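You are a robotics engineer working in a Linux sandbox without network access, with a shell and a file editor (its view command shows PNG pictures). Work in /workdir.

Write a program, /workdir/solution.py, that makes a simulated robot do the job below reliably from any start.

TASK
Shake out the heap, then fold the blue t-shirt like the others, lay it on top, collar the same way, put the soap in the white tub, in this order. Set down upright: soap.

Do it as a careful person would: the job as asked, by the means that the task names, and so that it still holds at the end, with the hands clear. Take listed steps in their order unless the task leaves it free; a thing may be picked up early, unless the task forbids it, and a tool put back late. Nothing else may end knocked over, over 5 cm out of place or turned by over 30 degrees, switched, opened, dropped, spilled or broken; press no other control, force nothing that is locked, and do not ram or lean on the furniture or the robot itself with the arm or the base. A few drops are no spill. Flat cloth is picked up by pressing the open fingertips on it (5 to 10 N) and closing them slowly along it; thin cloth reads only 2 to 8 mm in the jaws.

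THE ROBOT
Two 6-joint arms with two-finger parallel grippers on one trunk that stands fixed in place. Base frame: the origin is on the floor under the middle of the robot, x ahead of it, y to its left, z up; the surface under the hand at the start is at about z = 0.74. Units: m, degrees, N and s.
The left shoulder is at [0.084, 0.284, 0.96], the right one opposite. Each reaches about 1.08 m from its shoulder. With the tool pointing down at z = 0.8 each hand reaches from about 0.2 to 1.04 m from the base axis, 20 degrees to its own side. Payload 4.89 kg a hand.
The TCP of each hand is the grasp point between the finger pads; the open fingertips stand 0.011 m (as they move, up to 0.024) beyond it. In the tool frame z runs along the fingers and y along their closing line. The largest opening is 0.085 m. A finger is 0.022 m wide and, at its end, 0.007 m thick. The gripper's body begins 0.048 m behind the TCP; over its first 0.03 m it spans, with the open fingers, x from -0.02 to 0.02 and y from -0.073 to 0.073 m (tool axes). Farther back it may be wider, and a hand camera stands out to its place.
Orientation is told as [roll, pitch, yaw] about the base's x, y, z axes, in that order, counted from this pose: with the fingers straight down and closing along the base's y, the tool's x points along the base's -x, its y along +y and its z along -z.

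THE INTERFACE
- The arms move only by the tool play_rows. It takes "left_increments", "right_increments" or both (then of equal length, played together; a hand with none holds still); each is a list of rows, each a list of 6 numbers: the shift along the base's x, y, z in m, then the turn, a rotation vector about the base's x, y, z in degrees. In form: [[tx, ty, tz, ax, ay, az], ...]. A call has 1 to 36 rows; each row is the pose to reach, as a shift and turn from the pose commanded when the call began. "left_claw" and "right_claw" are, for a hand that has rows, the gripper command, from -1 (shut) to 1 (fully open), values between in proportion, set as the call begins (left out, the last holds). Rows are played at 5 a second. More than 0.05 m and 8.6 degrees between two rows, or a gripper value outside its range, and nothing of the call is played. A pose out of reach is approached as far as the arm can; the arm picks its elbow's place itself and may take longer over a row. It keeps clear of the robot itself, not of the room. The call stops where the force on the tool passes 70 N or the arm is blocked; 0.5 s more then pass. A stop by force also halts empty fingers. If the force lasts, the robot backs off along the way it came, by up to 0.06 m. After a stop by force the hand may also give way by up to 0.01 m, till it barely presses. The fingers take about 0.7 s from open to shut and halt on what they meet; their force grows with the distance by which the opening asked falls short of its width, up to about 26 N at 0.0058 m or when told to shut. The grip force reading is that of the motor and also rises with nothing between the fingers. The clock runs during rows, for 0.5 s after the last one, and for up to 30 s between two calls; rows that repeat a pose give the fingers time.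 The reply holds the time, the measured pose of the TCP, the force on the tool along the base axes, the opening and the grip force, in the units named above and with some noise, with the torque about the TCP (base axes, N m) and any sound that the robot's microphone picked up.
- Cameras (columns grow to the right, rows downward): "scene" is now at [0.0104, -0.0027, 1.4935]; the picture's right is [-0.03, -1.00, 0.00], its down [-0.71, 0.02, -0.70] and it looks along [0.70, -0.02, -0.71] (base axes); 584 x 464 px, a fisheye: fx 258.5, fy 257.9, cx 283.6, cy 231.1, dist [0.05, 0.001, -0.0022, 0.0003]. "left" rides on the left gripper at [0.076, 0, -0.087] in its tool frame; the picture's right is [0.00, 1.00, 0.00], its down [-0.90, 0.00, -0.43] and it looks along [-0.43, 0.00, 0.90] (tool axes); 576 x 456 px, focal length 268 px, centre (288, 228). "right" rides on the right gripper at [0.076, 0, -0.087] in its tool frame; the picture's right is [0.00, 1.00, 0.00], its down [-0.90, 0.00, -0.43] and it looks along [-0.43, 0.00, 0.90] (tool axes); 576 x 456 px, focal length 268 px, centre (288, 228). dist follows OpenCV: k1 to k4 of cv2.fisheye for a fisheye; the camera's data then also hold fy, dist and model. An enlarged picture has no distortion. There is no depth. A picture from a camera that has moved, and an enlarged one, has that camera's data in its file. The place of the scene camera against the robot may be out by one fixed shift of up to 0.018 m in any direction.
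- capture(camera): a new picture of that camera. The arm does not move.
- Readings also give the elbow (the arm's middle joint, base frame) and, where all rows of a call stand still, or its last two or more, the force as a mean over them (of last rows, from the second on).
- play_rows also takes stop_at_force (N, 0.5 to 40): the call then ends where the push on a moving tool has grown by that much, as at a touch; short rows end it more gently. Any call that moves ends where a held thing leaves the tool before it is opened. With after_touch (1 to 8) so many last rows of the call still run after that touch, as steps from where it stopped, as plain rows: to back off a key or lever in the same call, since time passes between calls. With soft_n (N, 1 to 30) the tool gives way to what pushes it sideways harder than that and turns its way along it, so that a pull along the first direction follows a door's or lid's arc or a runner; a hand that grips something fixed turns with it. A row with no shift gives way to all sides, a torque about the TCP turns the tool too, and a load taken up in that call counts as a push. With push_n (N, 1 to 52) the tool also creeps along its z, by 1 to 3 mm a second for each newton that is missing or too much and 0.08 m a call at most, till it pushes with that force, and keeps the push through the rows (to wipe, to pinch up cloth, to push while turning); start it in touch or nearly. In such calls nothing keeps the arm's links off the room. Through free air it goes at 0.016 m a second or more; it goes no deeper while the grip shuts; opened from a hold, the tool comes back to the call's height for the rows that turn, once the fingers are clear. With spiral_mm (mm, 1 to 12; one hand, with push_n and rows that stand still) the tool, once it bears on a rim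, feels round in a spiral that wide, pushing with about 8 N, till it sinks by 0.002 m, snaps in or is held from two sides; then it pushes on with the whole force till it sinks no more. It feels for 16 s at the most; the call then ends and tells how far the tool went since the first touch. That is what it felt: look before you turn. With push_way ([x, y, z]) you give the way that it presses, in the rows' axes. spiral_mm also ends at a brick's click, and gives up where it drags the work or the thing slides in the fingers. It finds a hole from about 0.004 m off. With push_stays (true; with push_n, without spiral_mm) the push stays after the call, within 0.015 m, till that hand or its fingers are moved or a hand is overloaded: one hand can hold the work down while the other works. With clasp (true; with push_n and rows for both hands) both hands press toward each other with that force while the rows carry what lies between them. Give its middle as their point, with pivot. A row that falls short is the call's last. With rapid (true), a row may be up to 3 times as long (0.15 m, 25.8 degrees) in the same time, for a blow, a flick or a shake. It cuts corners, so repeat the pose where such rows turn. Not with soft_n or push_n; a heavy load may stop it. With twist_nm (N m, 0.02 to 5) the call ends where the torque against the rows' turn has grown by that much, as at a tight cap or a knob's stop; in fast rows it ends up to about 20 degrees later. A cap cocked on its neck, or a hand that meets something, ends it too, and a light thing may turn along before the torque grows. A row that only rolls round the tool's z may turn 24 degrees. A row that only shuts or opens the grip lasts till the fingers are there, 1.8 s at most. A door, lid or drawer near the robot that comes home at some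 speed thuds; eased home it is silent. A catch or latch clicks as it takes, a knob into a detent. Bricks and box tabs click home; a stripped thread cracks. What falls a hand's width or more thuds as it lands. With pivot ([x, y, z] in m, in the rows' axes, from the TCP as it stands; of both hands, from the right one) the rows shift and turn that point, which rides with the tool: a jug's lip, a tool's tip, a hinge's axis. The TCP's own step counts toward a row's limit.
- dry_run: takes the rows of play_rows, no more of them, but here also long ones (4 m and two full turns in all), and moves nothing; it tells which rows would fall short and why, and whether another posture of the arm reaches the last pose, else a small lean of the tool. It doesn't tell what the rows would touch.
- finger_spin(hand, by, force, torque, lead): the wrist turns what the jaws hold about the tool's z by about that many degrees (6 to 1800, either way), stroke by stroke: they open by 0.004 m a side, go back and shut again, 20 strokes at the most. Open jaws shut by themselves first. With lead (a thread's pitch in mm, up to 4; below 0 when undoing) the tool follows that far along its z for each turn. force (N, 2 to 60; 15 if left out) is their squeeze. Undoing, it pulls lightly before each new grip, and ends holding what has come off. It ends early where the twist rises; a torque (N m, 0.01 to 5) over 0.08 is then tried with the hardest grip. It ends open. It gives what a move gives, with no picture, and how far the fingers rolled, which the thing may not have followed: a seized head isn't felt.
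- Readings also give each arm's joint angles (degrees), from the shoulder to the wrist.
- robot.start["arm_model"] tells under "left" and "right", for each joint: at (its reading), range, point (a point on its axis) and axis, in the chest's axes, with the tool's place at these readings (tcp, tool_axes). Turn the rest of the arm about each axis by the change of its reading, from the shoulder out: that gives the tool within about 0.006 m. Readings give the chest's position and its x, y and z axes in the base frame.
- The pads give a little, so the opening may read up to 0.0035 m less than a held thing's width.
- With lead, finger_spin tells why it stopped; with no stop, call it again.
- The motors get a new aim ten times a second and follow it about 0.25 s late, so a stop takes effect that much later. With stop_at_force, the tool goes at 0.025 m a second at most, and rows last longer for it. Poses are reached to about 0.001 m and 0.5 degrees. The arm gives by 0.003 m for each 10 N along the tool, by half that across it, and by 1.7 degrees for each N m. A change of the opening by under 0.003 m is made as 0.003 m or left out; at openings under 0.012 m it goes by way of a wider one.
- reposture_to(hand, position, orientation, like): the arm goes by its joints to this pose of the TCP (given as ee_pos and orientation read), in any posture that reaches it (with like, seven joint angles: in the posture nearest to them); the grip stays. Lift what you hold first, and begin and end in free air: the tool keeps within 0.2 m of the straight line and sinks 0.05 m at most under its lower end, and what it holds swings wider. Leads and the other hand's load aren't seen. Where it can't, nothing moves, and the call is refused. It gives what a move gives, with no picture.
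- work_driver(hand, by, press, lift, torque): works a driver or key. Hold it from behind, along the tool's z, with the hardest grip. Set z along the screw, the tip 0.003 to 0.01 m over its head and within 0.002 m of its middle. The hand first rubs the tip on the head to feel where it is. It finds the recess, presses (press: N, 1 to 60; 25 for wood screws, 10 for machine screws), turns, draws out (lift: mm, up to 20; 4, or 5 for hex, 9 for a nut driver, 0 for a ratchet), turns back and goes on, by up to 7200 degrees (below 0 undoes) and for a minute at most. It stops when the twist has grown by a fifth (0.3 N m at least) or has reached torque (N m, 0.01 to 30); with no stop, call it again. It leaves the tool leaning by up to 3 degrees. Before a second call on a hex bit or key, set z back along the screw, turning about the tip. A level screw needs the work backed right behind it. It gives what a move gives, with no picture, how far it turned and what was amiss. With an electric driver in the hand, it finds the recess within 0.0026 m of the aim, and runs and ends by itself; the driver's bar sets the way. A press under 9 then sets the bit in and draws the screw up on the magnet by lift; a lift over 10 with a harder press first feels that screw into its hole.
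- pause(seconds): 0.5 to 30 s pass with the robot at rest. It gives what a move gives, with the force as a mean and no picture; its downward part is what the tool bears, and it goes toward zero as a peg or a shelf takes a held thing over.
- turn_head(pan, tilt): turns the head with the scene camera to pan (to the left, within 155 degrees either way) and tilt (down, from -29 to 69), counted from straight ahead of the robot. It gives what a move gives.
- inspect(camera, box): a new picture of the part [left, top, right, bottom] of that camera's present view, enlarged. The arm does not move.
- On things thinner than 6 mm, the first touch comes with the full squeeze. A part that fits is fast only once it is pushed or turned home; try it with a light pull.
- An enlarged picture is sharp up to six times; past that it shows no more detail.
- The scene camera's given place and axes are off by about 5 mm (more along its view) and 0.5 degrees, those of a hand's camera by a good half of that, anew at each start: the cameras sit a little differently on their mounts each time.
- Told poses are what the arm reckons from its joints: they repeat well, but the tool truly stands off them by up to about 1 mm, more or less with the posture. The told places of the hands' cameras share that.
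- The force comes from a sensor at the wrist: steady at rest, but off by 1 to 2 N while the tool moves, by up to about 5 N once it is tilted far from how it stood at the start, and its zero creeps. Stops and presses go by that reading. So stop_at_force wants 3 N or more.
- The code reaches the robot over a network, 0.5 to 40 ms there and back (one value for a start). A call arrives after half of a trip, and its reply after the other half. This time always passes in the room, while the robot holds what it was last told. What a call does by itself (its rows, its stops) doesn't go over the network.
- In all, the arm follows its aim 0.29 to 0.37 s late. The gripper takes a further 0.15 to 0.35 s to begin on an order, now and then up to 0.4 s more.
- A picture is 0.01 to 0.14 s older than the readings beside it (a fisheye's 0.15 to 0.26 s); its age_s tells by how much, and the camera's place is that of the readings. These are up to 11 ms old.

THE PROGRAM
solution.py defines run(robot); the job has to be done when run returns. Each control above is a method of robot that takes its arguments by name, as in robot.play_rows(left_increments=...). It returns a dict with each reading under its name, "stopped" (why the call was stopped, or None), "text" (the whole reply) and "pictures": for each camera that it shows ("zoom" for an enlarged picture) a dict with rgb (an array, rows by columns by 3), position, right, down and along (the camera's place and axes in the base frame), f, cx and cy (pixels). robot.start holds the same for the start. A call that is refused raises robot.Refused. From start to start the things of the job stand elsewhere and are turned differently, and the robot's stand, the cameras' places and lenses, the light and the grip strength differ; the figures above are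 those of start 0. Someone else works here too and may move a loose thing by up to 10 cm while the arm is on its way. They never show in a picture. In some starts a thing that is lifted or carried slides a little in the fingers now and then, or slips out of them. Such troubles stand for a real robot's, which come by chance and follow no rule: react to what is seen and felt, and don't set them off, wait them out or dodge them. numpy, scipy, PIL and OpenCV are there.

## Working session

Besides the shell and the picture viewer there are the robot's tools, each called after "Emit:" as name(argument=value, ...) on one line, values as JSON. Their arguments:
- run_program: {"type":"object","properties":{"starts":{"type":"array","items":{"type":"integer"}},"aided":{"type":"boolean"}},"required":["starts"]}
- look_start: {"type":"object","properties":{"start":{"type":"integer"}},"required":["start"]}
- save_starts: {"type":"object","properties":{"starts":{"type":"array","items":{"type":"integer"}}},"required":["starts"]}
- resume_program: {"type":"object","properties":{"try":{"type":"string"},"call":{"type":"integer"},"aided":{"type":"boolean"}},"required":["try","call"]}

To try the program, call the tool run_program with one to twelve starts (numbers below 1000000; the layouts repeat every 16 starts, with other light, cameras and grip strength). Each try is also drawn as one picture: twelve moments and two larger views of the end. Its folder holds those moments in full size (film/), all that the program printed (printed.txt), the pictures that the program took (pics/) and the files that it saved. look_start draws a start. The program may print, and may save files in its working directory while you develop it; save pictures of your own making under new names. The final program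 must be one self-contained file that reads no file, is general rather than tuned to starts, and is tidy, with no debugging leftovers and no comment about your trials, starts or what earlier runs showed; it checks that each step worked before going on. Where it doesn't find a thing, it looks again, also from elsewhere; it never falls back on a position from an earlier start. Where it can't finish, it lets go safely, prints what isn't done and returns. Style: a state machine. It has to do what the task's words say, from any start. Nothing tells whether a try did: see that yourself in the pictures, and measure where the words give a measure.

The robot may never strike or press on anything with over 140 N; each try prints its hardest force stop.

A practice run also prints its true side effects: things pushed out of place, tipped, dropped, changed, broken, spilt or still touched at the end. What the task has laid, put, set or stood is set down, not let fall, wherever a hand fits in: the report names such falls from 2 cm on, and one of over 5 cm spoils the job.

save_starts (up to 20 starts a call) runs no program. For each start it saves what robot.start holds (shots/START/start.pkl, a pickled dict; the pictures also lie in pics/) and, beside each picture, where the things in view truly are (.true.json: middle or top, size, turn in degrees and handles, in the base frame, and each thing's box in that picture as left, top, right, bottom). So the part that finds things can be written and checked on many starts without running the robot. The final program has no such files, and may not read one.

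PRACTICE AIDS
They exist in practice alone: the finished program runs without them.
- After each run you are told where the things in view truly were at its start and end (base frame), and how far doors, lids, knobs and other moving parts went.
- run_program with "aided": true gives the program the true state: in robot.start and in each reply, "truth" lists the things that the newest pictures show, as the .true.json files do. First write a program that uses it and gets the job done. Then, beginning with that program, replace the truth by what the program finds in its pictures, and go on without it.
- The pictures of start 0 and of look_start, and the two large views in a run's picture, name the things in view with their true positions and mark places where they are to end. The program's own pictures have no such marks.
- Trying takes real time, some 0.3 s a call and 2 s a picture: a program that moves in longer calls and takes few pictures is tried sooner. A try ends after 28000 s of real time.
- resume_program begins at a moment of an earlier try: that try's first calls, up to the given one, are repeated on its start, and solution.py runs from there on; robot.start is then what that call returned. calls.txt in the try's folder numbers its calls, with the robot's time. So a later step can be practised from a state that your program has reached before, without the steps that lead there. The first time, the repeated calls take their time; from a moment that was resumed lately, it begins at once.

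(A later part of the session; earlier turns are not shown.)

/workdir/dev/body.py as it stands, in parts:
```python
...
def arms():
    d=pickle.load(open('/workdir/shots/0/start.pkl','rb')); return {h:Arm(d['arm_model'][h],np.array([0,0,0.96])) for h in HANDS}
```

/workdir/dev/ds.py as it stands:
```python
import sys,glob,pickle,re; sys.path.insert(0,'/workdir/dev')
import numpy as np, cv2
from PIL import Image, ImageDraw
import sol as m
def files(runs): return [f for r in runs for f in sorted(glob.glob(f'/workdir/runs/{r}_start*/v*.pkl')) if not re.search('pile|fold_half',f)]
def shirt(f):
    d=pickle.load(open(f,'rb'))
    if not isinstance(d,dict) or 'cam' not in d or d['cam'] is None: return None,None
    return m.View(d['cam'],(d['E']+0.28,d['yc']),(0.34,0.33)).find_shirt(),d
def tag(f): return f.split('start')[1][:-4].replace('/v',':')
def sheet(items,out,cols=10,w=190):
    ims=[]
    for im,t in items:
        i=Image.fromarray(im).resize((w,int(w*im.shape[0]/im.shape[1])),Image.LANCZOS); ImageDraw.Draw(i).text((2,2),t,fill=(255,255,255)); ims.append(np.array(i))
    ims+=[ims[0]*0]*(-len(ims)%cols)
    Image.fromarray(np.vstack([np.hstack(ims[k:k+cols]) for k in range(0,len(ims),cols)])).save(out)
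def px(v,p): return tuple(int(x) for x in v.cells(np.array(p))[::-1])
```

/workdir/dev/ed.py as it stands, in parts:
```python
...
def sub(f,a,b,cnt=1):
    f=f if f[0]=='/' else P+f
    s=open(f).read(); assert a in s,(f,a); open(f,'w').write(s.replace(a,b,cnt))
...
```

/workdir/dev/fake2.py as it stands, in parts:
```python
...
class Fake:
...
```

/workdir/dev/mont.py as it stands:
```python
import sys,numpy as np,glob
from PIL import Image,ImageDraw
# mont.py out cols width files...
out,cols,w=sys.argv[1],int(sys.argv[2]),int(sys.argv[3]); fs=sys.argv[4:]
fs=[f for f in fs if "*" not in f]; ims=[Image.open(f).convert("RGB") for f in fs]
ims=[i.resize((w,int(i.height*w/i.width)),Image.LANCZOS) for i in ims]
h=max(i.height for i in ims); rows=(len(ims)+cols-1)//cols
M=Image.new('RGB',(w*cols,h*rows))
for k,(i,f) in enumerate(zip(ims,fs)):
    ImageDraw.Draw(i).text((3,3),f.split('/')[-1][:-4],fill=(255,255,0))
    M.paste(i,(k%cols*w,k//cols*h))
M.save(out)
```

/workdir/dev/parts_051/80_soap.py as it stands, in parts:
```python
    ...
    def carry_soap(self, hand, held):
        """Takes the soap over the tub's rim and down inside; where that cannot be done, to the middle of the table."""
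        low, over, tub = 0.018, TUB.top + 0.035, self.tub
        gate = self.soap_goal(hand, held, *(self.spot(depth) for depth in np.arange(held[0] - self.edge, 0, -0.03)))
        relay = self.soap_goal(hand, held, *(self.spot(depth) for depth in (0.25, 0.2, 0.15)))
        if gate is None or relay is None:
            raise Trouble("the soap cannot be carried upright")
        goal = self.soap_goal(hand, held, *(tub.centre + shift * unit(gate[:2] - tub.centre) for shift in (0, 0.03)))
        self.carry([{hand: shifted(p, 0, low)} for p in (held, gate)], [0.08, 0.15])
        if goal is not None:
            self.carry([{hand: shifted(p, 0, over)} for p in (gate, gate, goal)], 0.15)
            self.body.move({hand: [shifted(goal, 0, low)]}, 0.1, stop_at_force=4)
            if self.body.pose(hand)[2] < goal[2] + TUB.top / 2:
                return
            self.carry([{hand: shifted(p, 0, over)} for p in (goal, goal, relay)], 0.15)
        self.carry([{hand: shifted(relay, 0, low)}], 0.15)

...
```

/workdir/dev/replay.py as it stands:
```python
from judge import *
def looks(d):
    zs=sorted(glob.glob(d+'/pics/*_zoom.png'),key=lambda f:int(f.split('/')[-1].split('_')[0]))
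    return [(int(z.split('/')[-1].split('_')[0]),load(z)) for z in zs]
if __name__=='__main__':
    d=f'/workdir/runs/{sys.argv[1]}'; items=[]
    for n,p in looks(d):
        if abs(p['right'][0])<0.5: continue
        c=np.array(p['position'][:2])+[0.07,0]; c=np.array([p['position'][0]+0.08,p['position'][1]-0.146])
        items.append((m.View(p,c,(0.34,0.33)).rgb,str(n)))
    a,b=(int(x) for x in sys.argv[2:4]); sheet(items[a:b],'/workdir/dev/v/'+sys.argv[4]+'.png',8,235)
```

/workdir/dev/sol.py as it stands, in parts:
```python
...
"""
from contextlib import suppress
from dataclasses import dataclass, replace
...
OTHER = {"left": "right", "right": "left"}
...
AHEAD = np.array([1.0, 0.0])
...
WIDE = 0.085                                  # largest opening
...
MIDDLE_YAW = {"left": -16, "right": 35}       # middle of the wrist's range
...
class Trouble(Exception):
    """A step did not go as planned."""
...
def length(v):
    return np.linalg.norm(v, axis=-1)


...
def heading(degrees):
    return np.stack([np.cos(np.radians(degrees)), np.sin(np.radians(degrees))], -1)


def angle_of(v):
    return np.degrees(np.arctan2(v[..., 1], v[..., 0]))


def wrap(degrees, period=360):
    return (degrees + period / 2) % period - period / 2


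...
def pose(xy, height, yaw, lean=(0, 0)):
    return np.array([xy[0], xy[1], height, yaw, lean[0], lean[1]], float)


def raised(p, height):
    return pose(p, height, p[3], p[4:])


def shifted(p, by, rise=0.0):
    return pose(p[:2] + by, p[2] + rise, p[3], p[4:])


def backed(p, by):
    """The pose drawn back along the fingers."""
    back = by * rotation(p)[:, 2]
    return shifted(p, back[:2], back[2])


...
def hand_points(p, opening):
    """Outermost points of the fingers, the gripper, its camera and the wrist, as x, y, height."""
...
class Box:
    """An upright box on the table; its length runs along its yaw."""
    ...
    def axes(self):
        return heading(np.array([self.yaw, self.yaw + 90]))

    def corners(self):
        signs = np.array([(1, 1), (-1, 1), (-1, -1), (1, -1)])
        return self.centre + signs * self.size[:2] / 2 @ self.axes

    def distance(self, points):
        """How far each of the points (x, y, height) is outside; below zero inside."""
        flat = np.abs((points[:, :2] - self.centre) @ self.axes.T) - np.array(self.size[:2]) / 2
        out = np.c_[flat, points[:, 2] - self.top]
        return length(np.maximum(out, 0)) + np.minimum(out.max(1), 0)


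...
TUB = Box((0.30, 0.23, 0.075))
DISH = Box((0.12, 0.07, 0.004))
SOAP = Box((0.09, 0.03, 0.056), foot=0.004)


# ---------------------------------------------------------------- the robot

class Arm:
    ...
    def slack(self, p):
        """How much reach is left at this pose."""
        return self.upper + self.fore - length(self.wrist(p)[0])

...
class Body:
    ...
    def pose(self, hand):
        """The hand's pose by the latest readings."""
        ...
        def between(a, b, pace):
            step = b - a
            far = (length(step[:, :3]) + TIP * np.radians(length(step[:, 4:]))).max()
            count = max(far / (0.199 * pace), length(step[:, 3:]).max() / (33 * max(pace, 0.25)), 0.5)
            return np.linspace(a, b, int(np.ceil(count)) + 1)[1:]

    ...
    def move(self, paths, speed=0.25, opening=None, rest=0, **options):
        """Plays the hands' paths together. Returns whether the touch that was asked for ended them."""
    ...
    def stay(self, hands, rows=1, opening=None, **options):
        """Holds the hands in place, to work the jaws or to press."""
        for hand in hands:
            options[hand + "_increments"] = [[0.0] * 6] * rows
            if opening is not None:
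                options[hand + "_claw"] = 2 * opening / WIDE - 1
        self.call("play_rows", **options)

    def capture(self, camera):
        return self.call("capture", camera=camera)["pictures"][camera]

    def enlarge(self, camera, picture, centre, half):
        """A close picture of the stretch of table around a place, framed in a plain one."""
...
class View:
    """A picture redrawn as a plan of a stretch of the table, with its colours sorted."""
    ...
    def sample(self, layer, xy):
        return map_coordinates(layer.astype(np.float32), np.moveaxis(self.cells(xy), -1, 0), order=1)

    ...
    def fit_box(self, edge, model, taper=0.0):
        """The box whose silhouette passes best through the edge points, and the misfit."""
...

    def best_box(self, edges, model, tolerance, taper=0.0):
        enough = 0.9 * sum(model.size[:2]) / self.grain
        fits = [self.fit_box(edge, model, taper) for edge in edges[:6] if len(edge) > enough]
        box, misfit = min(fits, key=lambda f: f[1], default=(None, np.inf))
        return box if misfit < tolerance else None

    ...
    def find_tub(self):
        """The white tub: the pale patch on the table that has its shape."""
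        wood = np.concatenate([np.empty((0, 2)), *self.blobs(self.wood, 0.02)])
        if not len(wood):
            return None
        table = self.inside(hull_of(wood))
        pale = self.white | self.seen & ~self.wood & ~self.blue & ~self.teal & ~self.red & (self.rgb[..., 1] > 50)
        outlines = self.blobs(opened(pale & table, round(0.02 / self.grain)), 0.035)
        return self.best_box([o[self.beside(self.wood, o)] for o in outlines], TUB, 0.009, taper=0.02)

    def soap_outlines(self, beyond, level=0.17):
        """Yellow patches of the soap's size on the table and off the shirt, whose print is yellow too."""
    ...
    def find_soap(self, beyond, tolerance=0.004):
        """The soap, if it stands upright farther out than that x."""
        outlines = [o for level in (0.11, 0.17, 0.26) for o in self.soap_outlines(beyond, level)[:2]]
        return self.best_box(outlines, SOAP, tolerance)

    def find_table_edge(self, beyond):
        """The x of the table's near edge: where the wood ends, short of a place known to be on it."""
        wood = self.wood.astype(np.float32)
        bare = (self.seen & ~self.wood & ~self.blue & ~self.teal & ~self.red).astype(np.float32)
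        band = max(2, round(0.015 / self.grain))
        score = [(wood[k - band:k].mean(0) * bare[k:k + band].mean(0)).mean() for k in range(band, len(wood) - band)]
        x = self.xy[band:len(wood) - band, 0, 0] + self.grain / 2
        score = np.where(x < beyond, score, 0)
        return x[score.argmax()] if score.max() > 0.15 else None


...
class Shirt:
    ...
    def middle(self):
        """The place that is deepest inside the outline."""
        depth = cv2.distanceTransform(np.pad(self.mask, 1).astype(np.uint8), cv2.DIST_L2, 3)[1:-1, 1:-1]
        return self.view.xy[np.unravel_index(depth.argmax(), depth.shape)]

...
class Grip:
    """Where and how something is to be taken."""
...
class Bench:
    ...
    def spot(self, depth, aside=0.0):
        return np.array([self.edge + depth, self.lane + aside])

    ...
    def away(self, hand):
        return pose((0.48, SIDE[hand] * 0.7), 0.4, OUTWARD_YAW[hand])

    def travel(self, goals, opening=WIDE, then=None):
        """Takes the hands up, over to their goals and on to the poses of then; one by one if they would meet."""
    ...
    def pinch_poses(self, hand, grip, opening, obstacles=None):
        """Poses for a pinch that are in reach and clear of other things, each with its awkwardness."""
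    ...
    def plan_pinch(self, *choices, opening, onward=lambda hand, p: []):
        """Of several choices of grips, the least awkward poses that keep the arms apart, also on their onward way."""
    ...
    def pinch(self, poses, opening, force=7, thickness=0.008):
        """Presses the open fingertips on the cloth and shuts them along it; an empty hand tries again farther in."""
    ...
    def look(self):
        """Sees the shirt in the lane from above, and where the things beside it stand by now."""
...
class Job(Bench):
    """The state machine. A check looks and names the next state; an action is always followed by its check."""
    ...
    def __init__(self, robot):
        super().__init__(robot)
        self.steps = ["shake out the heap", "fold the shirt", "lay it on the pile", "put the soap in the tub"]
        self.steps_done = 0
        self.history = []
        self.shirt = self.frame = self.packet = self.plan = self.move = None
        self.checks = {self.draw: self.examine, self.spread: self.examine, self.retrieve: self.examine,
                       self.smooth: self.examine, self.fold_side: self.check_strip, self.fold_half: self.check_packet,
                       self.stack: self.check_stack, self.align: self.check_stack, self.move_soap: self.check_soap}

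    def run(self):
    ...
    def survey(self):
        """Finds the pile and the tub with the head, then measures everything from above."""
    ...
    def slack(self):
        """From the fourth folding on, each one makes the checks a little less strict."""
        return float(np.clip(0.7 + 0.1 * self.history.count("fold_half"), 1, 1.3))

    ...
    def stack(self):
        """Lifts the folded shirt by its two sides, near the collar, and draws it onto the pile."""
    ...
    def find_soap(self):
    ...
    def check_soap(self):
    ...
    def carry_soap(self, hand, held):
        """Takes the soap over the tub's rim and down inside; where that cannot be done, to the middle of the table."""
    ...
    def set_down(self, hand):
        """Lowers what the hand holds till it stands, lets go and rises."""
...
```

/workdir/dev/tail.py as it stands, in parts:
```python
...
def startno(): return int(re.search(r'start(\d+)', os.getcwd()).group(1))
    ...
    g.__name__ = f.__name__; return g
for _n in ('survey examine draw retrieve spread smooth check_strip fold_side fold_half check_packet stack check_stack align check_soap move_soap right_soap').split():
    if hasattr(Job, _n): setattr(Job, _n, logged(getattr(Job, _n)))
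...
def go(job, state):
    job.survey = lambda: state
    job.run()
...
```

```bash
cd /workdir/dev; cp -r parts parts_054; cp ../solution.py solution_054.py; python3 judge.py 054; python3 replay.py 054_start1039 18 36 b
```

```text
1036 pile [0.669 0.565] [0.235 0.212] shirt [0.236 0.217] corner off 0.013 turn -2.3 out 0.006 fill 0.98 sun 0.153 0.002 crease 0.075
1037 pile [0.614 0.458] [0.234 0.212] shirt [0.231 0.227] corner off 0.009 turn -0.3 out 0.006 fill 0.98 sun 0.140 0.002 crease 0.076
1038 pile [0.663 0.459] [0.236 0.212] shirt [0.235 0.223] corner off 0.013 turn 1.8 out 0.007 fill 0.99 sun 0.149 0.003 crease 0.088
1039 pile [0.678 0.446] [0.234 0.211] shirt [0.236 0.222] corner off 0.009 turn 0.1 out 0.009 fill 0.99 sun 0.154 0.000 crease 0.102
1040 pile [0.516 0.5  ] [0.234 0.21 ] shirt [0.239 0.223] corner off 0.008 turn -0.3 out 0.008 fill 0.98 sun 0.146 0.000 crease 0.081
1041 pile [0.548 0.43 ] [0.233 0.209] shirt [0.239 0.206] corner off 0.010 turn 1.4 out 0.009 fill 0.97 sun 0.144 -0.001 crease 0.138
1042 pile [0.634 0.372] [0.235 0.212] shirt [0.237 0.223] corner off 0.015 turn -2.5 out 0.009 fill 0.97 sun 0.145 0.011 crease 0.070
1043 pile [0.683 0.532] [0.236 0.213] shirt [0.231 0.215] corner off 0.011 turn -3.5 out 0.011 fill 0.98 sun 0.147 0.001 crease 0.092
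1044 pile [0.674 0.431] [0.234 0.211] shirt [0.232 0.223] corner off 0.010 turn 2.1 out 0.010 fill 0.98 sun 0.155 -0.000 crease 0.108
1045 pile [0.625 0.384] [0.234 0.211] shirt [0.233 0.218] corner off 0.008 turn 0.1 out 0.007 fill 0.98 sun 0.147 0.011 crease 0.066
1046 pile [0.574 0.508] [0.234 0.211] shirt [0.235 0.208] corner off 0.010 turn 0.9 out 0.007 fill 0.99 sun 0.153 0.000 crease 0.078
1047 pile [0.516 0.546] [0.234 0.211] shirt [0.24  0.222] corner off 0.009 turn -0.9 out 0.007 fill 0.98 sun 0.159 0.009 crease 0.074
```

View /workdir/dev/v/a.png

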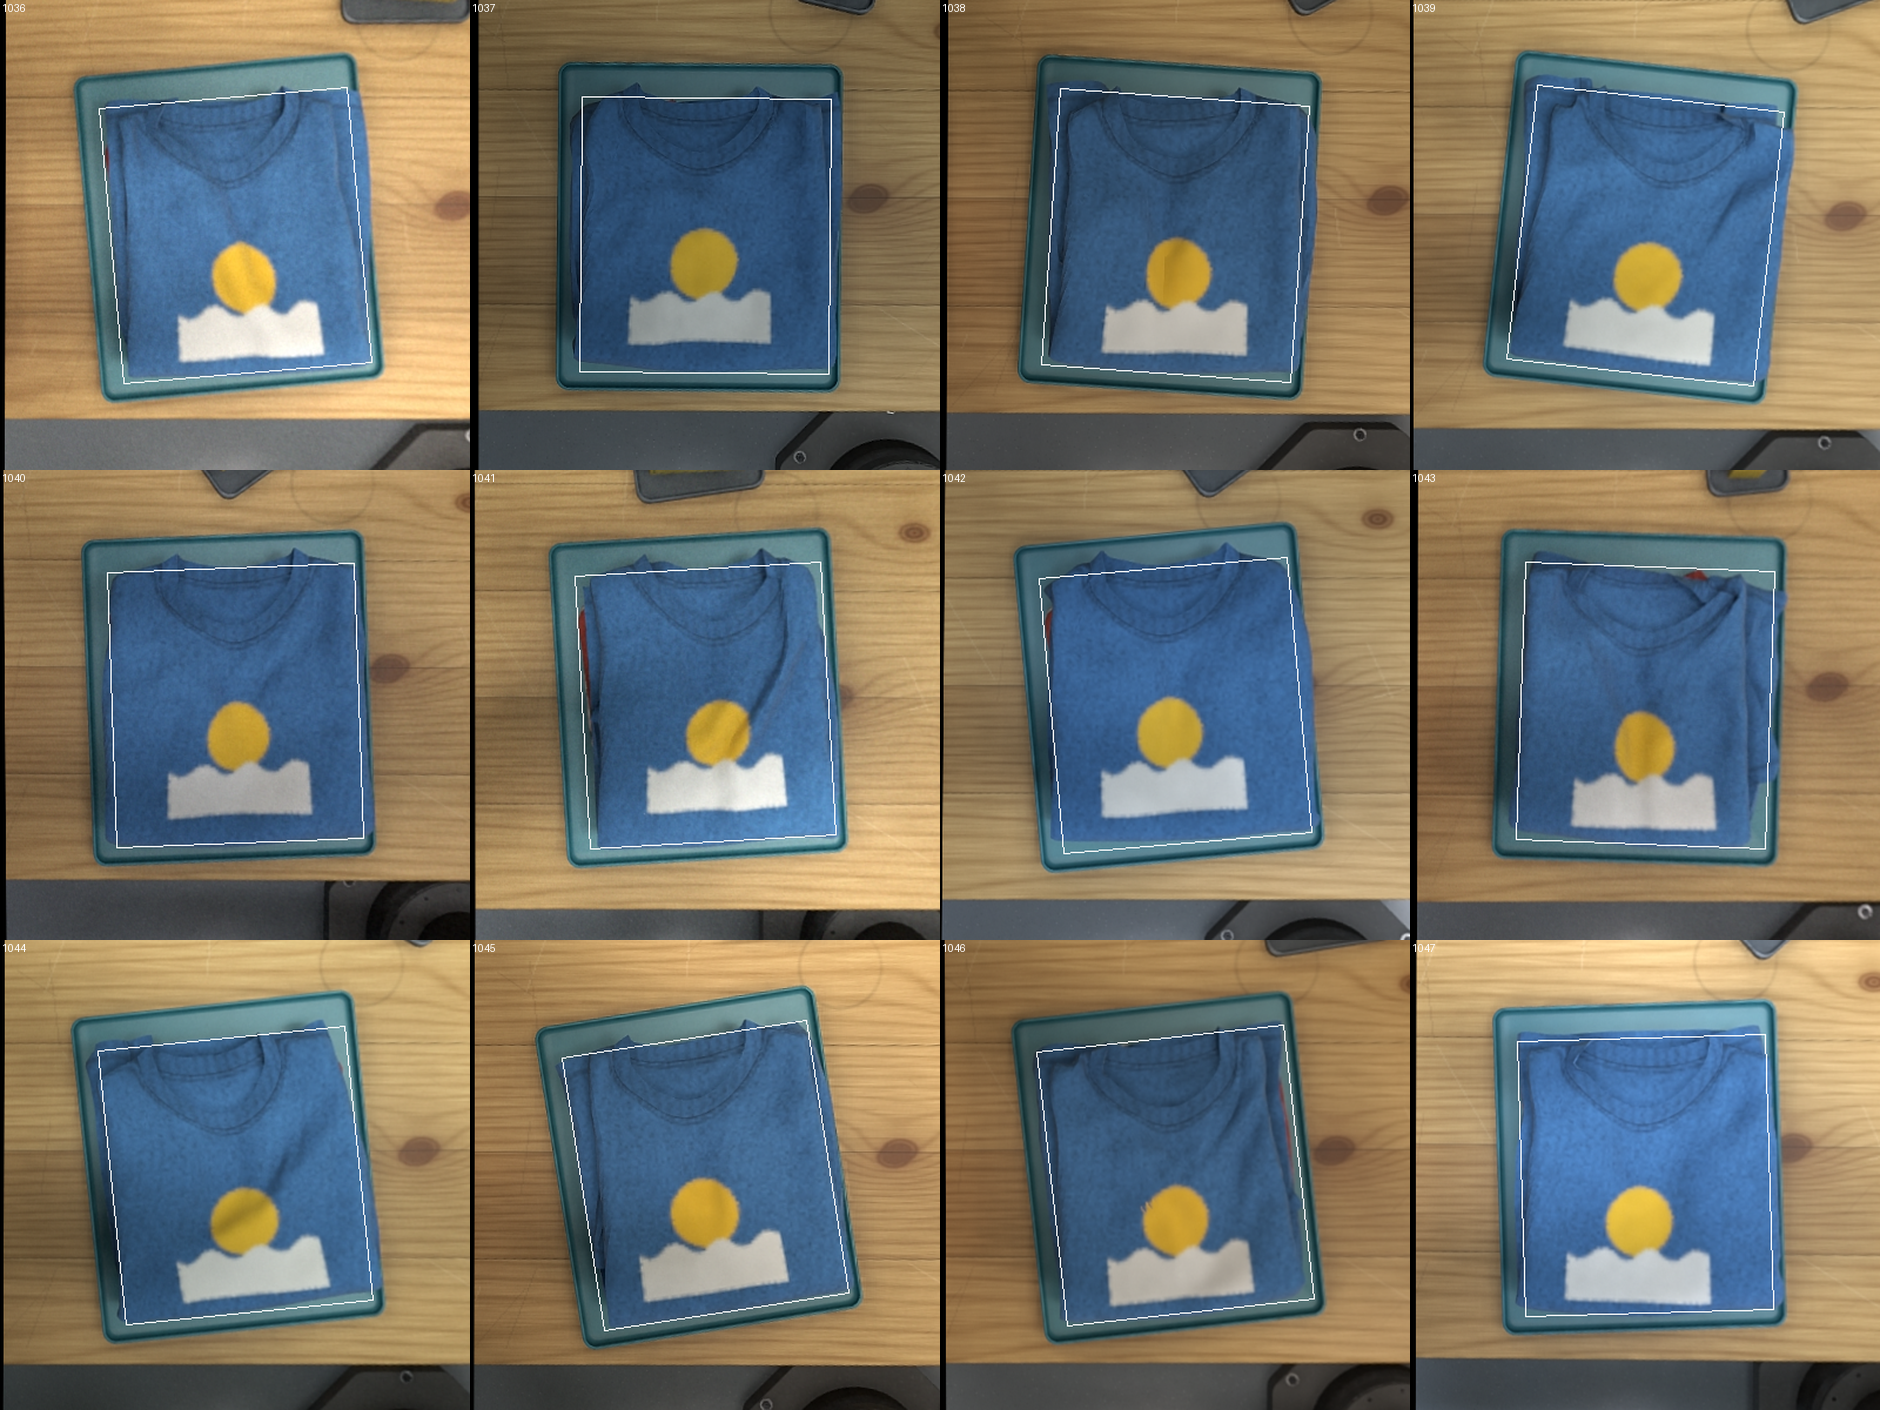

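View /workdir/dev/v/b.png

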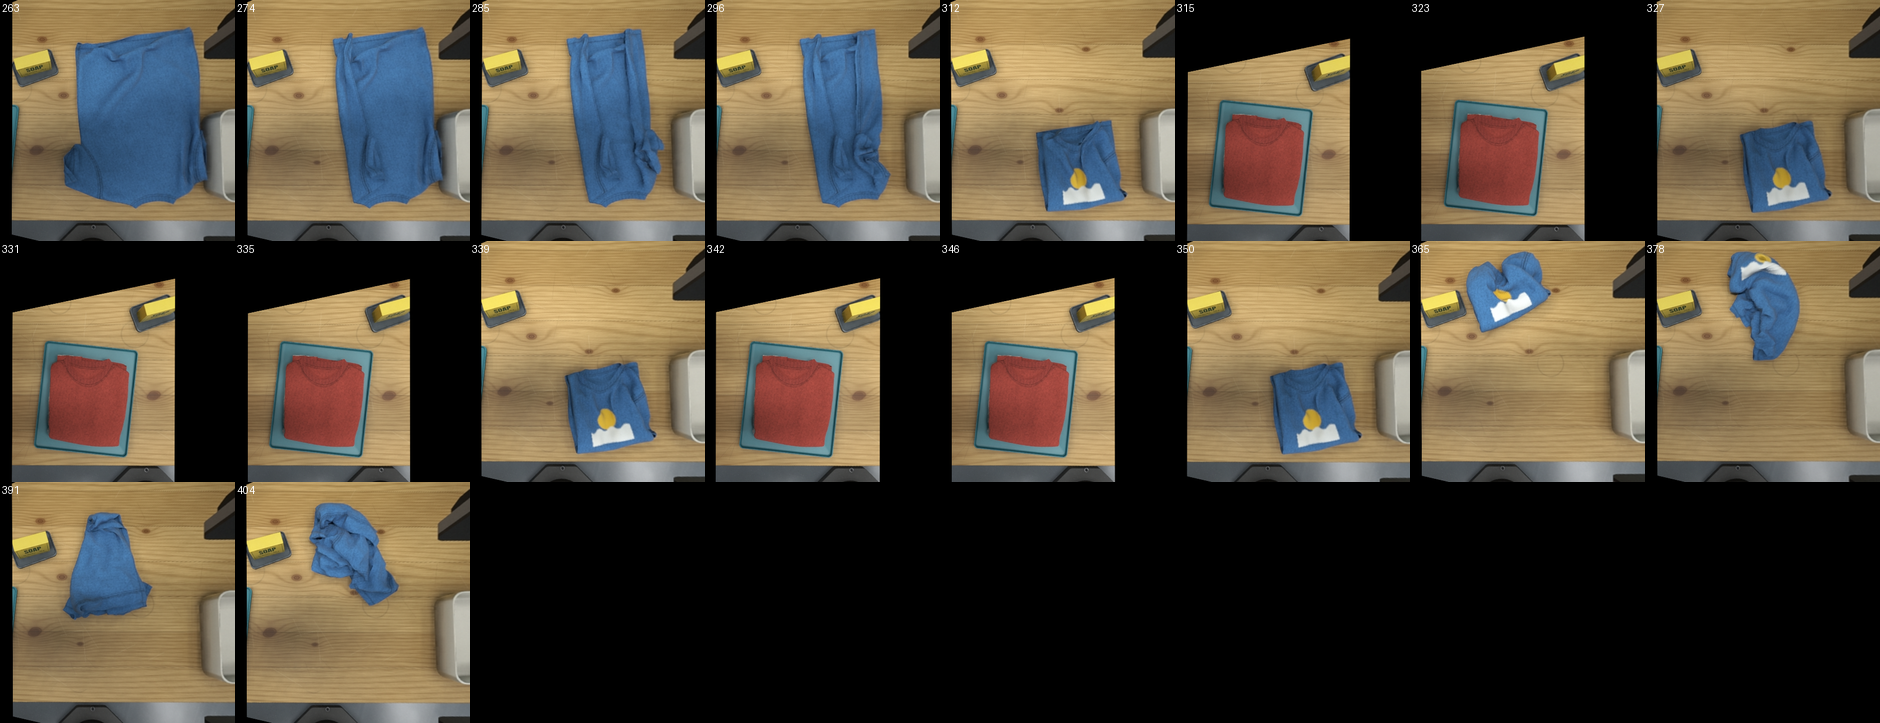

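```bash
cd /workdir/dev; grep -ln "right_soap" -r . ../runs/*/solution.py 2>/dev/null | head -5; python3 - <<'EOF'
from PIL import Image
import glob
fs=['/workdir/runs/054_start1039/pics/315_zoom.png','/workdir/runs/054_start1039/pics/312_zoom.png']
for f in fs: print(Image.open(f).size)
EOF
cat /workdir/shots/0/*scene*.true.json 2>/dev/null | head -c 1500; ls /workdir/shots/0 /workdir/shots/0/pics; python3 mont.py v/b.png 2 900 ../runs/054_start1039/pics/315_zoom.png ../runs/054_start1039/pics/312_zoom.png
```

```text
./tail.py
../runs/027_start7/solution.py
../runs/028_start7/solution.py
../runs/029_start7/solution.py
../runs/030_start32/solution.py
(576, 456)
(576, 456)
/workdir/shots/0:
pics
start.pkl

/workdir/shots/0/pics:
000_left.json
000_left.png
000_left.true.json
000_right.json
000_right.png
000_right.true.json
000_scene.json
000_scene.png
000_scene.true.json
```

View /workdir/dev/v/b.png

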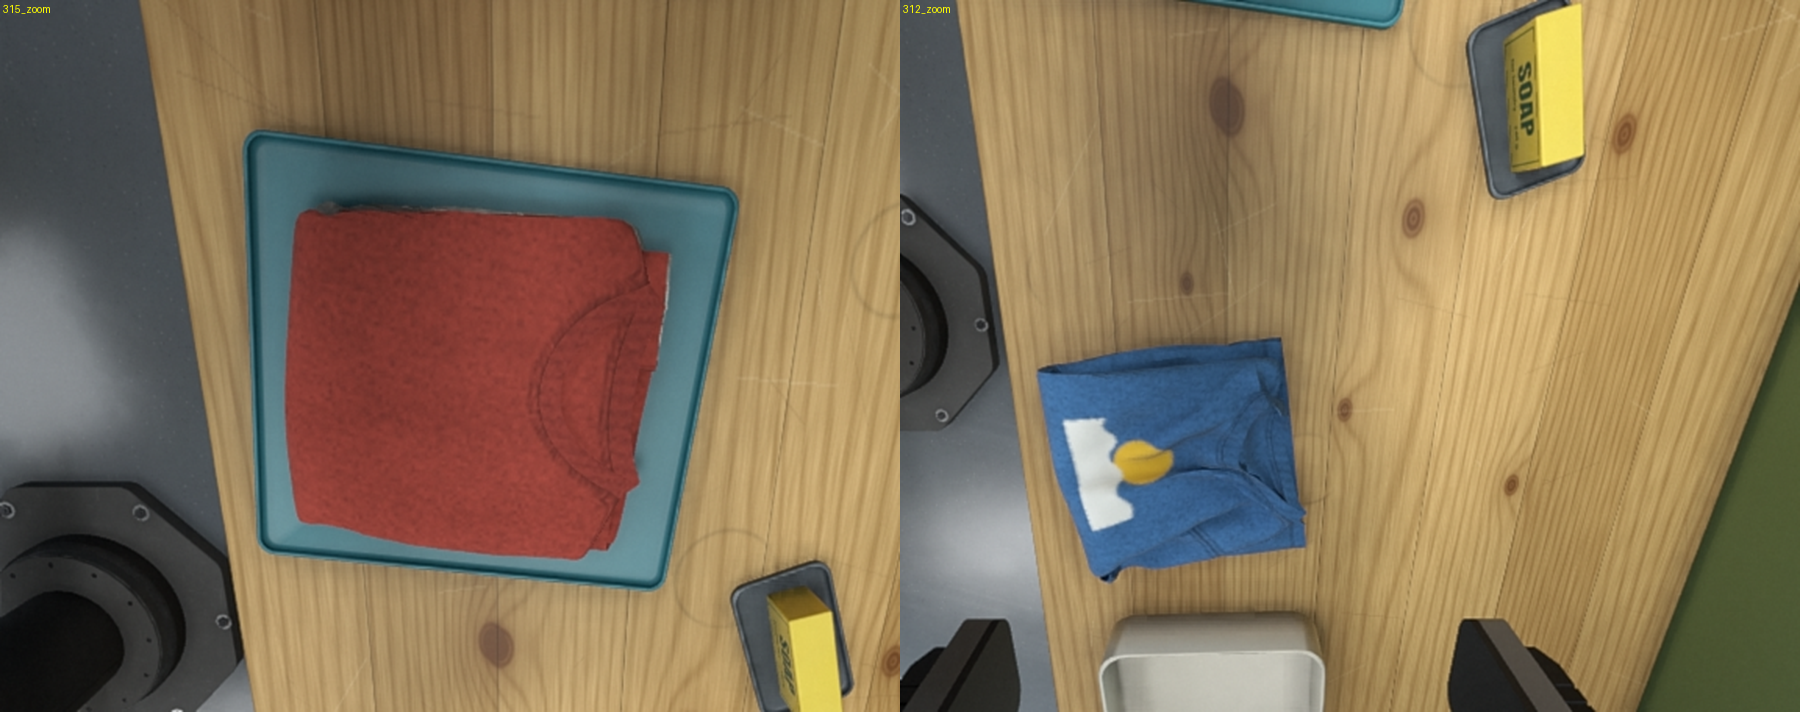

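```bash
cd /workdir/dev; grep -n "def right_soap" -A25 ../runs/030_start32/solution.py | head -50; cat parts/80_soap.py; grep -n "find_soap\|soap_outlines" parts/*.py
```

```text
    # ------------------------------------------------------------ the soap

    def see_soap(self, place):
        """The soap as a hand's camera sees it from above and aside of that place; or None."""
        hand = "left" if place[1] > self.lane - 0.02 else "right"
        for shift in ((-0.06, 0.0), (0.0, SIDE[hand] * 0.04)):
            self.travel({hand: self.overlook(hand, place + shift, 0.28), OTHER[hand]: self.away(OTHER[hand])})
            soap = View(self.body.capture(hand), place, (0.17, 0.17), grain=0.001).find_soap(self.edge)
            if soap:
                return soap
        return None

    def find_soap(self):
        soap = self.see_soap(self.soap.centre)
        if soap:
            return soap
        for outline in [o for view in self.look_around() for o in view.soap_outlines(self.edge)][:3]:
            soap = self.see_soap(outline.mean(0))
            if soap:
                return soap
        raise Trouble("the soap is not in view")

    def find_tub(self):
        self.travel({"left": self.away("left"), "right": self.parked("right")})
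        tub = View(self.body.capture("right"), self.tub.centre, (0.32, 0.32), grain=0.003).find_tub()
        tub = tub or next(filter(None, (view.find_tub() for view in self.look_around())), None)
        if tub is None:
            raise Trouble("the white tub is not in view")
        return tub

    def check_soap(self):
        self.tub = self.find_tub()
        self.soap = self.find_soap()
        self.choose_lane()
        if self.tub.distance(np.c_[self.soap.corners(), np.zeros(4) - 1]).max() < -0.015:
            self.steps_done = 4
            return None
        return self.move_soap

    def move_soap(self):
        """Carries the soap into the tub, or as far as the middle of the table for the other hand to take it on."""
        body, soap = self.body, self.soap
        grip = Grip(soap.centre, soap.axes[1], 0, slew=0, floor=0.026)
        options = [(cost + 5 * (h == "left"), h, p)
                   for h in HANDS for cost, p in self.pinch_poses(h, grip, 0.07, self.obstacles()[:-2])]
        if not options:
            raise Trouble("the soap cannot be reached")
        _, hand, p = min(options, key=lambda option: option[0])
        self.travel({hand: backed(p, 0.1), OTHER[hand]: self.away(OTHER[hand])}, 0.07)
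        seen = View(body.capture(hand), soap.centre, (0.1, 0.1), grain=0.001).find_soap(self.edge)
        if seen is None or length(seen.centre - soap.centre) > 0.012 or abs(wrap(seen.yaw - soap.yaw, 180)) > 12:
            raise Trouble("the soap is no longer where it was")
        p = shifted(p, seen.centre - soap.centre)
        body.move({hand: [backed(p, 0.055)]}, 0.2)
        if body.move({hand: [p]}, 0.08, stop_at_force=4):
            body.move({hand: [backed(p, 0.1)]}, 0.12)
            raise Trouble("a finger came down on something")
        body.stay([hand], 1, 0.0)
        try:
            if abs(body.opening(hand) - SOAP.size[1]) > 0.006:
                raise Trouble("the hand does not hold the soap")
            self.carry_soap(hand, body.pose(hand))
        finally:
            self.soap = replace(soap, centre=body.pose(hand)[:2])
            self.set_down(hand)

    def soap_goal(self, hand, held, *places):
        """The least turned pose with the soap upright at the first of these places that is in reach; or None."""
        for place, turn in product(places, sorted(range(-180, 181, 15), key=abs)):
            p = pose(place, held[2], held[3] + turn, length(held[4:]) * heading(angle_of(held[4:]) + turn))
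            if abs(p[3] - MIDDLE_YAW[hand]) < 150 and self.body.arms[hand].slack(p) > 0.015:
                return p
        return None

    def carry_soap(self, hand, held):
        """Takes the soap over the tub's rim and down inside; where that cannot be done, to the middle of the table."""
        low, over_dish, over, tub = 0.018, 0.04, TUB.top + 0.035, self.tub
        gate = self.soap_goal(hand, held, *(self.spot(depth) for depth in np.arange(held[0] - self.edge, 0, -0.03)))
        relay = self.soap_goal(hand, held, *(self.spot(depth) for depth in (0.25, 0.2, 0.15)))
        if gate is None or relay is None:
            raise Trouble("the soap cannot be carried upright")
        goal = self.soap_goal(hand, held, *(tub.centre + shift * unit(gate[:2] - tub.centre) for shift in (0, 0.03)))
        past = held + (gate - held) * DISH.size[0] / max(DISH.size[0], length(gate[:2] - held[:2]))
        way = [(held, over_dish), (held, over_dish), (past, over_dish), (past, low), (gate, low)]
        self.carry([{hand: shifted(p, 0, rise)} for p, rise in way], [0.1, 0.1, 0.15, 0.15, 0.15])
        if goal is not None:
            self.carry([{hand: shifted(p, 0, over)} for p in (gate, gate, goal)], 0.15)
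            self.body.move({hand: [shifted(goal, 0, low)]}, 0.1, stop_at_force=4)
            if self.body.pose(hand)[2] < goal[2] + TUB.top / 2:
                return
            self.carry([{hand: shifted(p, 0, over)} for p in (goal, goal, relay)], 0.15)
        self.carry([{hand: shifted(relay, 0, low)}], 0.15)

    def set_down(self, hand):
        """Lowers what the hand holds till it stands, lets go and rises."""
        body = self.body
        if body.opening(hand) > 0.016:
            body.move({hand: [raised(body.pose(hand), 0.004)]}, 0.02, stop_at_force=4)
        body.stay([hand], 1, min(body.opening(hand) + 0.025, WIDE))
        body.move({hand: [backed(body.pose(hand), 0.1)]}, 0.12)


parts/30_sight.py:187:    def soap_outlines(self, beyond, level=0.17):
parts/30_sight.py:197:    def find_soap(self, beyond, tolerance=0.004):
parts/30_sight.py:199:        outlines = [o for level in (0.11, 0.17, 0.26) for o in self.soap_outlines(beyond, level)[:2]]
parts/50_work.py:176:        self.soap = View(picture, self.soap.centre, (0.2, 0.2), grain=0.002).find_soap(self.edge, 0.002) or self.soap
parts/60_job.py:80:            self.soap = view.find_soap(self.pile.centre[0] - 0.15) or self.soap
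parts/80_soap.py:8:            soap = View(self.body.capture(hand), place, (0.17, 0.17), grain=0.001).find_soap(self.edge)
parts/80_soap.py:13:    def find_soap(self):
parts/80_soap.py:17:        for outline in [o for view in self.look_around() for o in view.soap_outlines(self.edge)][:3]:
parts/80_soap.py:33:        self.soap = self.find_soap()
parts/80_soap.py:50:        seen = View(body.capture(hand), soap.centre, (0.1, 0.1), grain=0.001).find_soap(self.edge)
```

```bash
cd /workdir/dev; cat > /tmp/e.py <<'EOF'
import sys; sys.path.insert(0,'/workdir/dev')
from ed import *
sub('10_geometry.py','SOAP = Box((0.09, 0.03, 0.056), foot=0.004)\n','''SOAP = Box((0.09, 0.03, 0.056), foot=0.004)
FLAT_SOAP = Box((0.09, 0.056, 0.03), foot=0.002)
SOAP_ON_END = Box((0.056, 0.03, 0.09))
ANY_SOAP = (SOAP, FLAT_SOAP, SOAP_ON_END)
''')
between('30_sight.py','    def best_box','        box, misfit = min(fits','''    def best_box(self, edges, models, tolerance, taper=0.0):
        fits = [self.fit_box(edge, model, taper) for edge, model in product(edges[:6], models)
                if len(edge) > 0.9 * sum(model.size[:2]) / self.grain]
''')
sub('30_sight.py','for o in outlines], TUB, 0.009','for o in outlines], [TUB], 0.009')
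between('30_sight.py','    def find_soap(self','    def find_table_edge','''    def find_soap(self, beyond, tolerance=0.004, models=(SOAP,)):
        """The soap, if it stands like one of the models farther out than that x."""
        outlines = [o for level in (0.11, 0.17, 0.26) for o in self.soap_outlines(beyond, level)[:2]]
        return self.best_box(outlines, models, tolerance)

    def top_of_label(self, soap):
        """The way to the top of the soap that lies flat: the small print runs below its name."""
        grid = np.stack(np.meshgrid(np.linspace(-0.025, 0.025, 51), np.linspace(0.012, 0.019, 8)), -1)
        ink = [-self.sample(self.rgb[..., 0], soap.centre + grid * (1, side) @ soap.axes).mean() for side in (1, -1)]
        return soap.axes[1] * np.sign(ink[1] - ink[0])

''')
sub('80_soap.py','''            soap = View(self.body.capture(hand), place, (0.17, 0.17), grain=0.001).find_soap(self.edge)
            if soap:
                return soap
        return None
''','''            picture = self.body.capture(hand)
            soap = View(picture, place, (0.17, 0.17), grain=0.001).find_soap(self.edge, models=ANY_SOAP)
            if soap and soap.size == FLAT_SOAP.size:
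                close = self.body.enlarge(hand, picture, soap.centre, (0.06, 0.06))
                self.soap_top = View(close, soap.centre, (0.06, 0.06), soap.top, 0.0005).top_of_label(soap)
            if soap:
                return soap
        return None
''')
between('80_soap.py','        if self.tub.distance(np.c_[self.soap.corners()','    def soap_goal','''        if self.soap.size != SOAP.size:
            return self.tip_soap if length(self.soap.centre - self.spot(0.2)) < 0.12 else self.move_soap
        if not self.soap_in_tub():
            return self.move_soap
        self.steps_done = 4
        return None

    def soap_in_tub(self):
        return self.tub.distance(np.c_[self.soap.corners(), np.zeros(4) - 1]).max() < -0.015

    def move_soap(self):
        """Carries the soap into the tub, or to the middle of the table to be righted or taken on by the other hand."""
        soap = self.soap
        grip = Grip(soap.centre, soap.axes[1], 0, slew=0, floor=max(soap.top - 0.034, 0.02))
        opening, obstacles = min(soap.size[1] + 0.04, WIDE), self.obstacles()[:3 if self.soap_in_tub() else 4]
        options = [(cost + 5 * (h == "left"), h, p)
                   for h in HANDS for cost, p in self.pinch_poses(h, grip, opening, obstacles)]
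        if not options:
            raise Trouble("the soap cannot be reached")
        _, hand, p = min(options, key=lambda option: option[0])
        self.travel({hand: backed(p, 0.1), OTHER[hand]: self.away(OTHER[hand])}, opening)
        seen = View(self.body.capture(hand), soap.centre, (0.1, 0.1), grain=0.001).find_soap(self.edge, models=[soap])
        if seen is None or length(seen.centre - soap.centre) > 0.012 or abs(wrap(seen.yaw - soap.yaw, 180)) > 12:
            raise Trouble("the soap is no longer where it was")
        with self.holding_soap(hand, shifted(p, seen.centre - soap.centre)) as held:
            self.carry_soap(hand, held)

    def tip_soap(self):
        """Gives the toppled soap a quarter turn: from flat onto an end, and from there onto its foot."""
        soap, options = self.soap, []
        ways = [way for way in (soap.axes[0], -soap.axes[0]) if soap.size == FLAT_SOAP.size or way @ self.soap_top <= 0]
        for hand, way, flip in product(HANDS, ways, (0, 180)):
            twist = wrap(angle_of(way) + flip - MIDDLE_YAW[hand])
            to_foot = np.array([soap.size[2] - 0.018, soap.size[0] - 0.026])
            path = [pose(soap.centre + (soap.size[0] / 2 - to_foot[1]) * way, to_foot @ heading(turn),
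                         MIDDLE_YAW[hand] + twist, (45 - turn) * way) for turn in (0, 30, 60, 90)]
            if all(self.body.arms[hand].slack(backed(p, 0.1)) > 0.015 and hand_points(p, WIDE)[10:, 2].min() > 0.015
                   for p in path):
                options.append((abs(twist), hand, path))
        if not options:
            raise Trouble("the soap cannot be righted")
        _, hand, path = min(options, key=lambda option: option[0])
        self.travel({hand: backed(path[0], 0.1), OTHER[hand]: self.away(OTHER[hand])}, min(soap.size[1] + 0.04, WIDE))
        with self.holding_soap(hand, path[0]):
            self.carry([{hand: shifted(p, 0, 0.015)} for p in path], 0.1)

    @contextmanager
    def holding_soap(self, hand, p):
        """Grips the soap at that pose; whatever happens while it is held, it is then set down."""
        body = self.body
        body.move({hand: [backed(p, 0.055)]}, 0.2)
        if body.move({hand: [p]}, 0.08, stop_at_force=4):
            body.move({hand: [backed(p, 0.1)]}, 0.12)
            raise Trouble("a finger came down on something")
        body.stay([hand], 1, 0.0)
        try:
            if abs(body.opening(hand) - self.soap.size[1]) > 0.006:
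                raise Trouble("the hand does not hold the soap")
            yield body.pose(hand)
        finally:
            self.soap = replace(self.soap, centre=body.pose(hand)[:2])
            self.set_down(hand)

''')
sub('80_soap.py','with the soap upright at the first','with the soap level at the first')
sub('80_soap.py','cannot be carried upright','cannot be carried level')
sub('80_soap.py','low, over_dish, over, tub = 0.018, 0.04, TUB.top + 0.035, self.tub','low, over, tub = 0.018, TUB.top + 0.035, self.tub')
between('80_soap.py','        past = held +','            self.carry([{hand: shifted(p, 0, over)} for p in (gate, gate','''        lift, stretch = (over, 1.0) if self.soap_in_tub() else (0.04, DISH.size[0])
        past = held + (gate - held) * stretch / max(stretch, length(gate[:2] - held[:2]))
        way = [(held, lift), (held, lift), (past, lift), (past, low), (gate, low)]
        self.carry([{hand: shifted(p, 0, rise)} for p, rise in way], [0.1, 0.1, 0.15, 0.15, 0.15])
        if goal is not None and self.soap.size == SOAP.size:
''')
sub('10_geometry.py','from contextlib import suppress','from contextlib import contextmanager, suppress')
sub('60_job.py','self.align: self.check_stack, self.move_soap: self.check_soap}','self.align: self.check_stack,\n                       self.move_soap: self.check_soap, self.tip_soap: self.check_soap}')
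sub('60_job.py','        self.checks = {','        self.soap_top = AHEAD\n        self.checks = {')
EOF
python3 /tmp/e.py; sed -i 's/move_soap right_soap/move_soap tip_soap/' tail.py
cat > x15.py <<'EOF'
def topple(job, sign):
    s = job.find_soap(); way = s.axes[1] * sign
    hand = 'left' if s.centre[1] > 0 else 'right'
    yaw = MIDDLE_YAW[hand] + wrap(angle_of(way) - MIDDLE_YAW[hand], 180)
    a = pose(s.centre - 0.04 * way, 0.047, yaw)
    job.travel({hand: raised(a, 0.12), OTHER[hand]: job.away(OTHER[hand])}, 0.0, then={hand: a})
    job.body.move({hand: [shifted(a, 0.058 * way), shifted(a, 0.058 * way, 0.08)]}, [0.06, 0.2])
def main(robot):
    job = Job(robot); job.MOST_ACTIONS = 8; job.MOST_TROUBLES = 4
    job.survey(); job.steps_done = 3; n = startno()
    sh = job.shirt = job.look()
    held = job.pinch(job.plan_pinch({'left': Grip(sh.middle(), AHEAD, -90)}, opening=0.06), 0.06, thickness=0.03)['left']
    job.carry([{'left': raised(held, 0.4)}, {'left': pose(job.pile.centre - [0.02, 0], 0.4, -90)}, {'left': pose(job.pile.centre - [0.02, 0], 0.1, -90)}], 0.4)
    job.body.stay(['left'], 1, 0.06)
    case = n % 3
    if case == 0:
        job.check_soap(); goal = job.soap_goal
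        job.soap_goal = lambda h, held, *pl: None if length(pl[0] - job.tub.centre) < 0.001 else goal(h, held, *pl)
        job.move_soap(); job.soap_goal = goal
    if case == 1:
        while job.check_soap(): job.move_soap()
    topple(job, 1 if n // 3 % 2 else -1)
    print('TOPPLED', case)
    go(job, job.check_soap)
EOF
python3 build.py x15; awk 'length>120' sol.py; python3 - <<'EOF'
import sys; sys.path.insert(0,'/workdir/dev')
from ds import *
from fake2 import Fake
rng=np.random.default_rng(0); bad=0; tw=[]
for k in range(200):
    f=Fake(4); job=m.Job(f); job.edge=rng.uniform(0.33,0.5); job.lane=rng.uniform(0,0.13)
    job.pile=m.replace(m.PILE,centre=job.spot(0.18,0.42)); job.tub=m.replace(m.TUB,centre=job.spot(0.2,-0.4))
    job.soap=m.replace([m.FLAT_SOAP,m.SOAP_ON_END][k%2],centre=job.spot(0.2)+0.12*rng.uniform(0,1)**0.5*m.heading(rng.uniform(0,360)),yaw=rng.uniform(-90,90)); job.soap_top=m.heading(rng.uniform(0,360))
    op=job.body.opening; w=job.soap.size[1]; job.body.opening=lambda h:w
    c=job.carry
    def carry(st,*a,**kw):
        (h,p),=st[0].items(); tw.append(abs(p[3]-m.MIDDLE_YAW[h])); return c(st,*a,**kw)
    job.carry=carry
    try: job.tip_soap()
    except m.Trouble as e: bad+=1; print(k%2,e,job.soap.centre.round(2))
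print(bad,max(tw))
EOF
```

```text
0 the soap cannot be righted [0.75 0.04]
1 the soap cannot be righted [0.64 0.01]
0 the soap cannot be righted [0.61 0.02]
1 the soap cannot be righted [0.61 0.11]
1 the soap cannot be righted [0.67 0.07]
0 the soap cannot be righted [0.61 0.1 ]
0 the soap cannot be righted [0.79 0.06]
0 the soap cannot be righted [0.75 0.06]
1 the soap cannot be righted [0.72 0.14]
0 the soap cannot be righted [0.73 0.13]
0 the soap cannot be righted [ 0.69 -0.05]
1 the soap cannot be righted [0.56 0.03]
1 the soap cannot be righted [0.66 0.09]
0 the soap cannot be righted [0.66 0.11]
0 the soap cannot be righted [0.79 0.04]
0 the soap cannot be righted [0.69 0.05]
0 the soap cannot be righted [0.68 0.05]
1 the soap cannot be righted [0.74 0.13]
1 the soap cannot be righted [0.72 0.1 ]
1 the soap cannot be righted [0.78 0.04]
0 the soap cannot be righted [0.67 0.12]
1 the soap cannot be righted [0.62 0.07]
0 the soap cannot be righted [0.67 0.13]
1 the soap cannot be righted [0.65 0.04]
1 the soap cannot be righted [0.71 0.12]
0 the soap cannot be righted [0.72 0.01]
1 the soap cannot be righted [0.8  0.05]
1 the soap cannot be righted [0.72 0.06]
1 the soap cannot be righted [0.72 0.04]
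1 the soap cannot be righted [0.68 0.07]
0 the soap cannot be righted [0.66 0.06]
0 the soap cannot be righted [ 0.77 -0.01]
1 the soap cannot be righted [0.73 0.03]
0 the soap cannot be righted [0.77 0.04]
1 the soap cannot be righted [ 0.6  -0.01]
0 the soap cannot be righted [0.66 0.03]
1 the soap cannot be righted [0.73 0.11]
0 the soap cannot be righted [0.67 0.15]
1 the soap cannot be righted [0.7 0. ]
0 the soap cannot be righted [0.71 0.08]
1 the soap cannot be righted [0.73 0.06]
0 the soap cannot be righted [0.67 0.05]
0 the soap cannot be righted [0.68 0.14]
1 the soap cannot be righted [0.67 0.08]
1 the soap cannot be righted [0.64 0.01]
1 the soap cannot be righted [ 0.78 -0.  ]
1 the soap cannot be righted [0.67 0.17]
0 the soap cannot be righted [ 0.68 -0.04]
1 the soap cannot be righted [0.66 0.08]
0 the soap cannot be righted [0.59 0.  ]
1 the soap cannot be righted [0.63 0.06]
0 the soap cannot be righted [0.74 0.08]
1 the soap cannot be righted [0.72 0.13]
53 159.26683246169438
```

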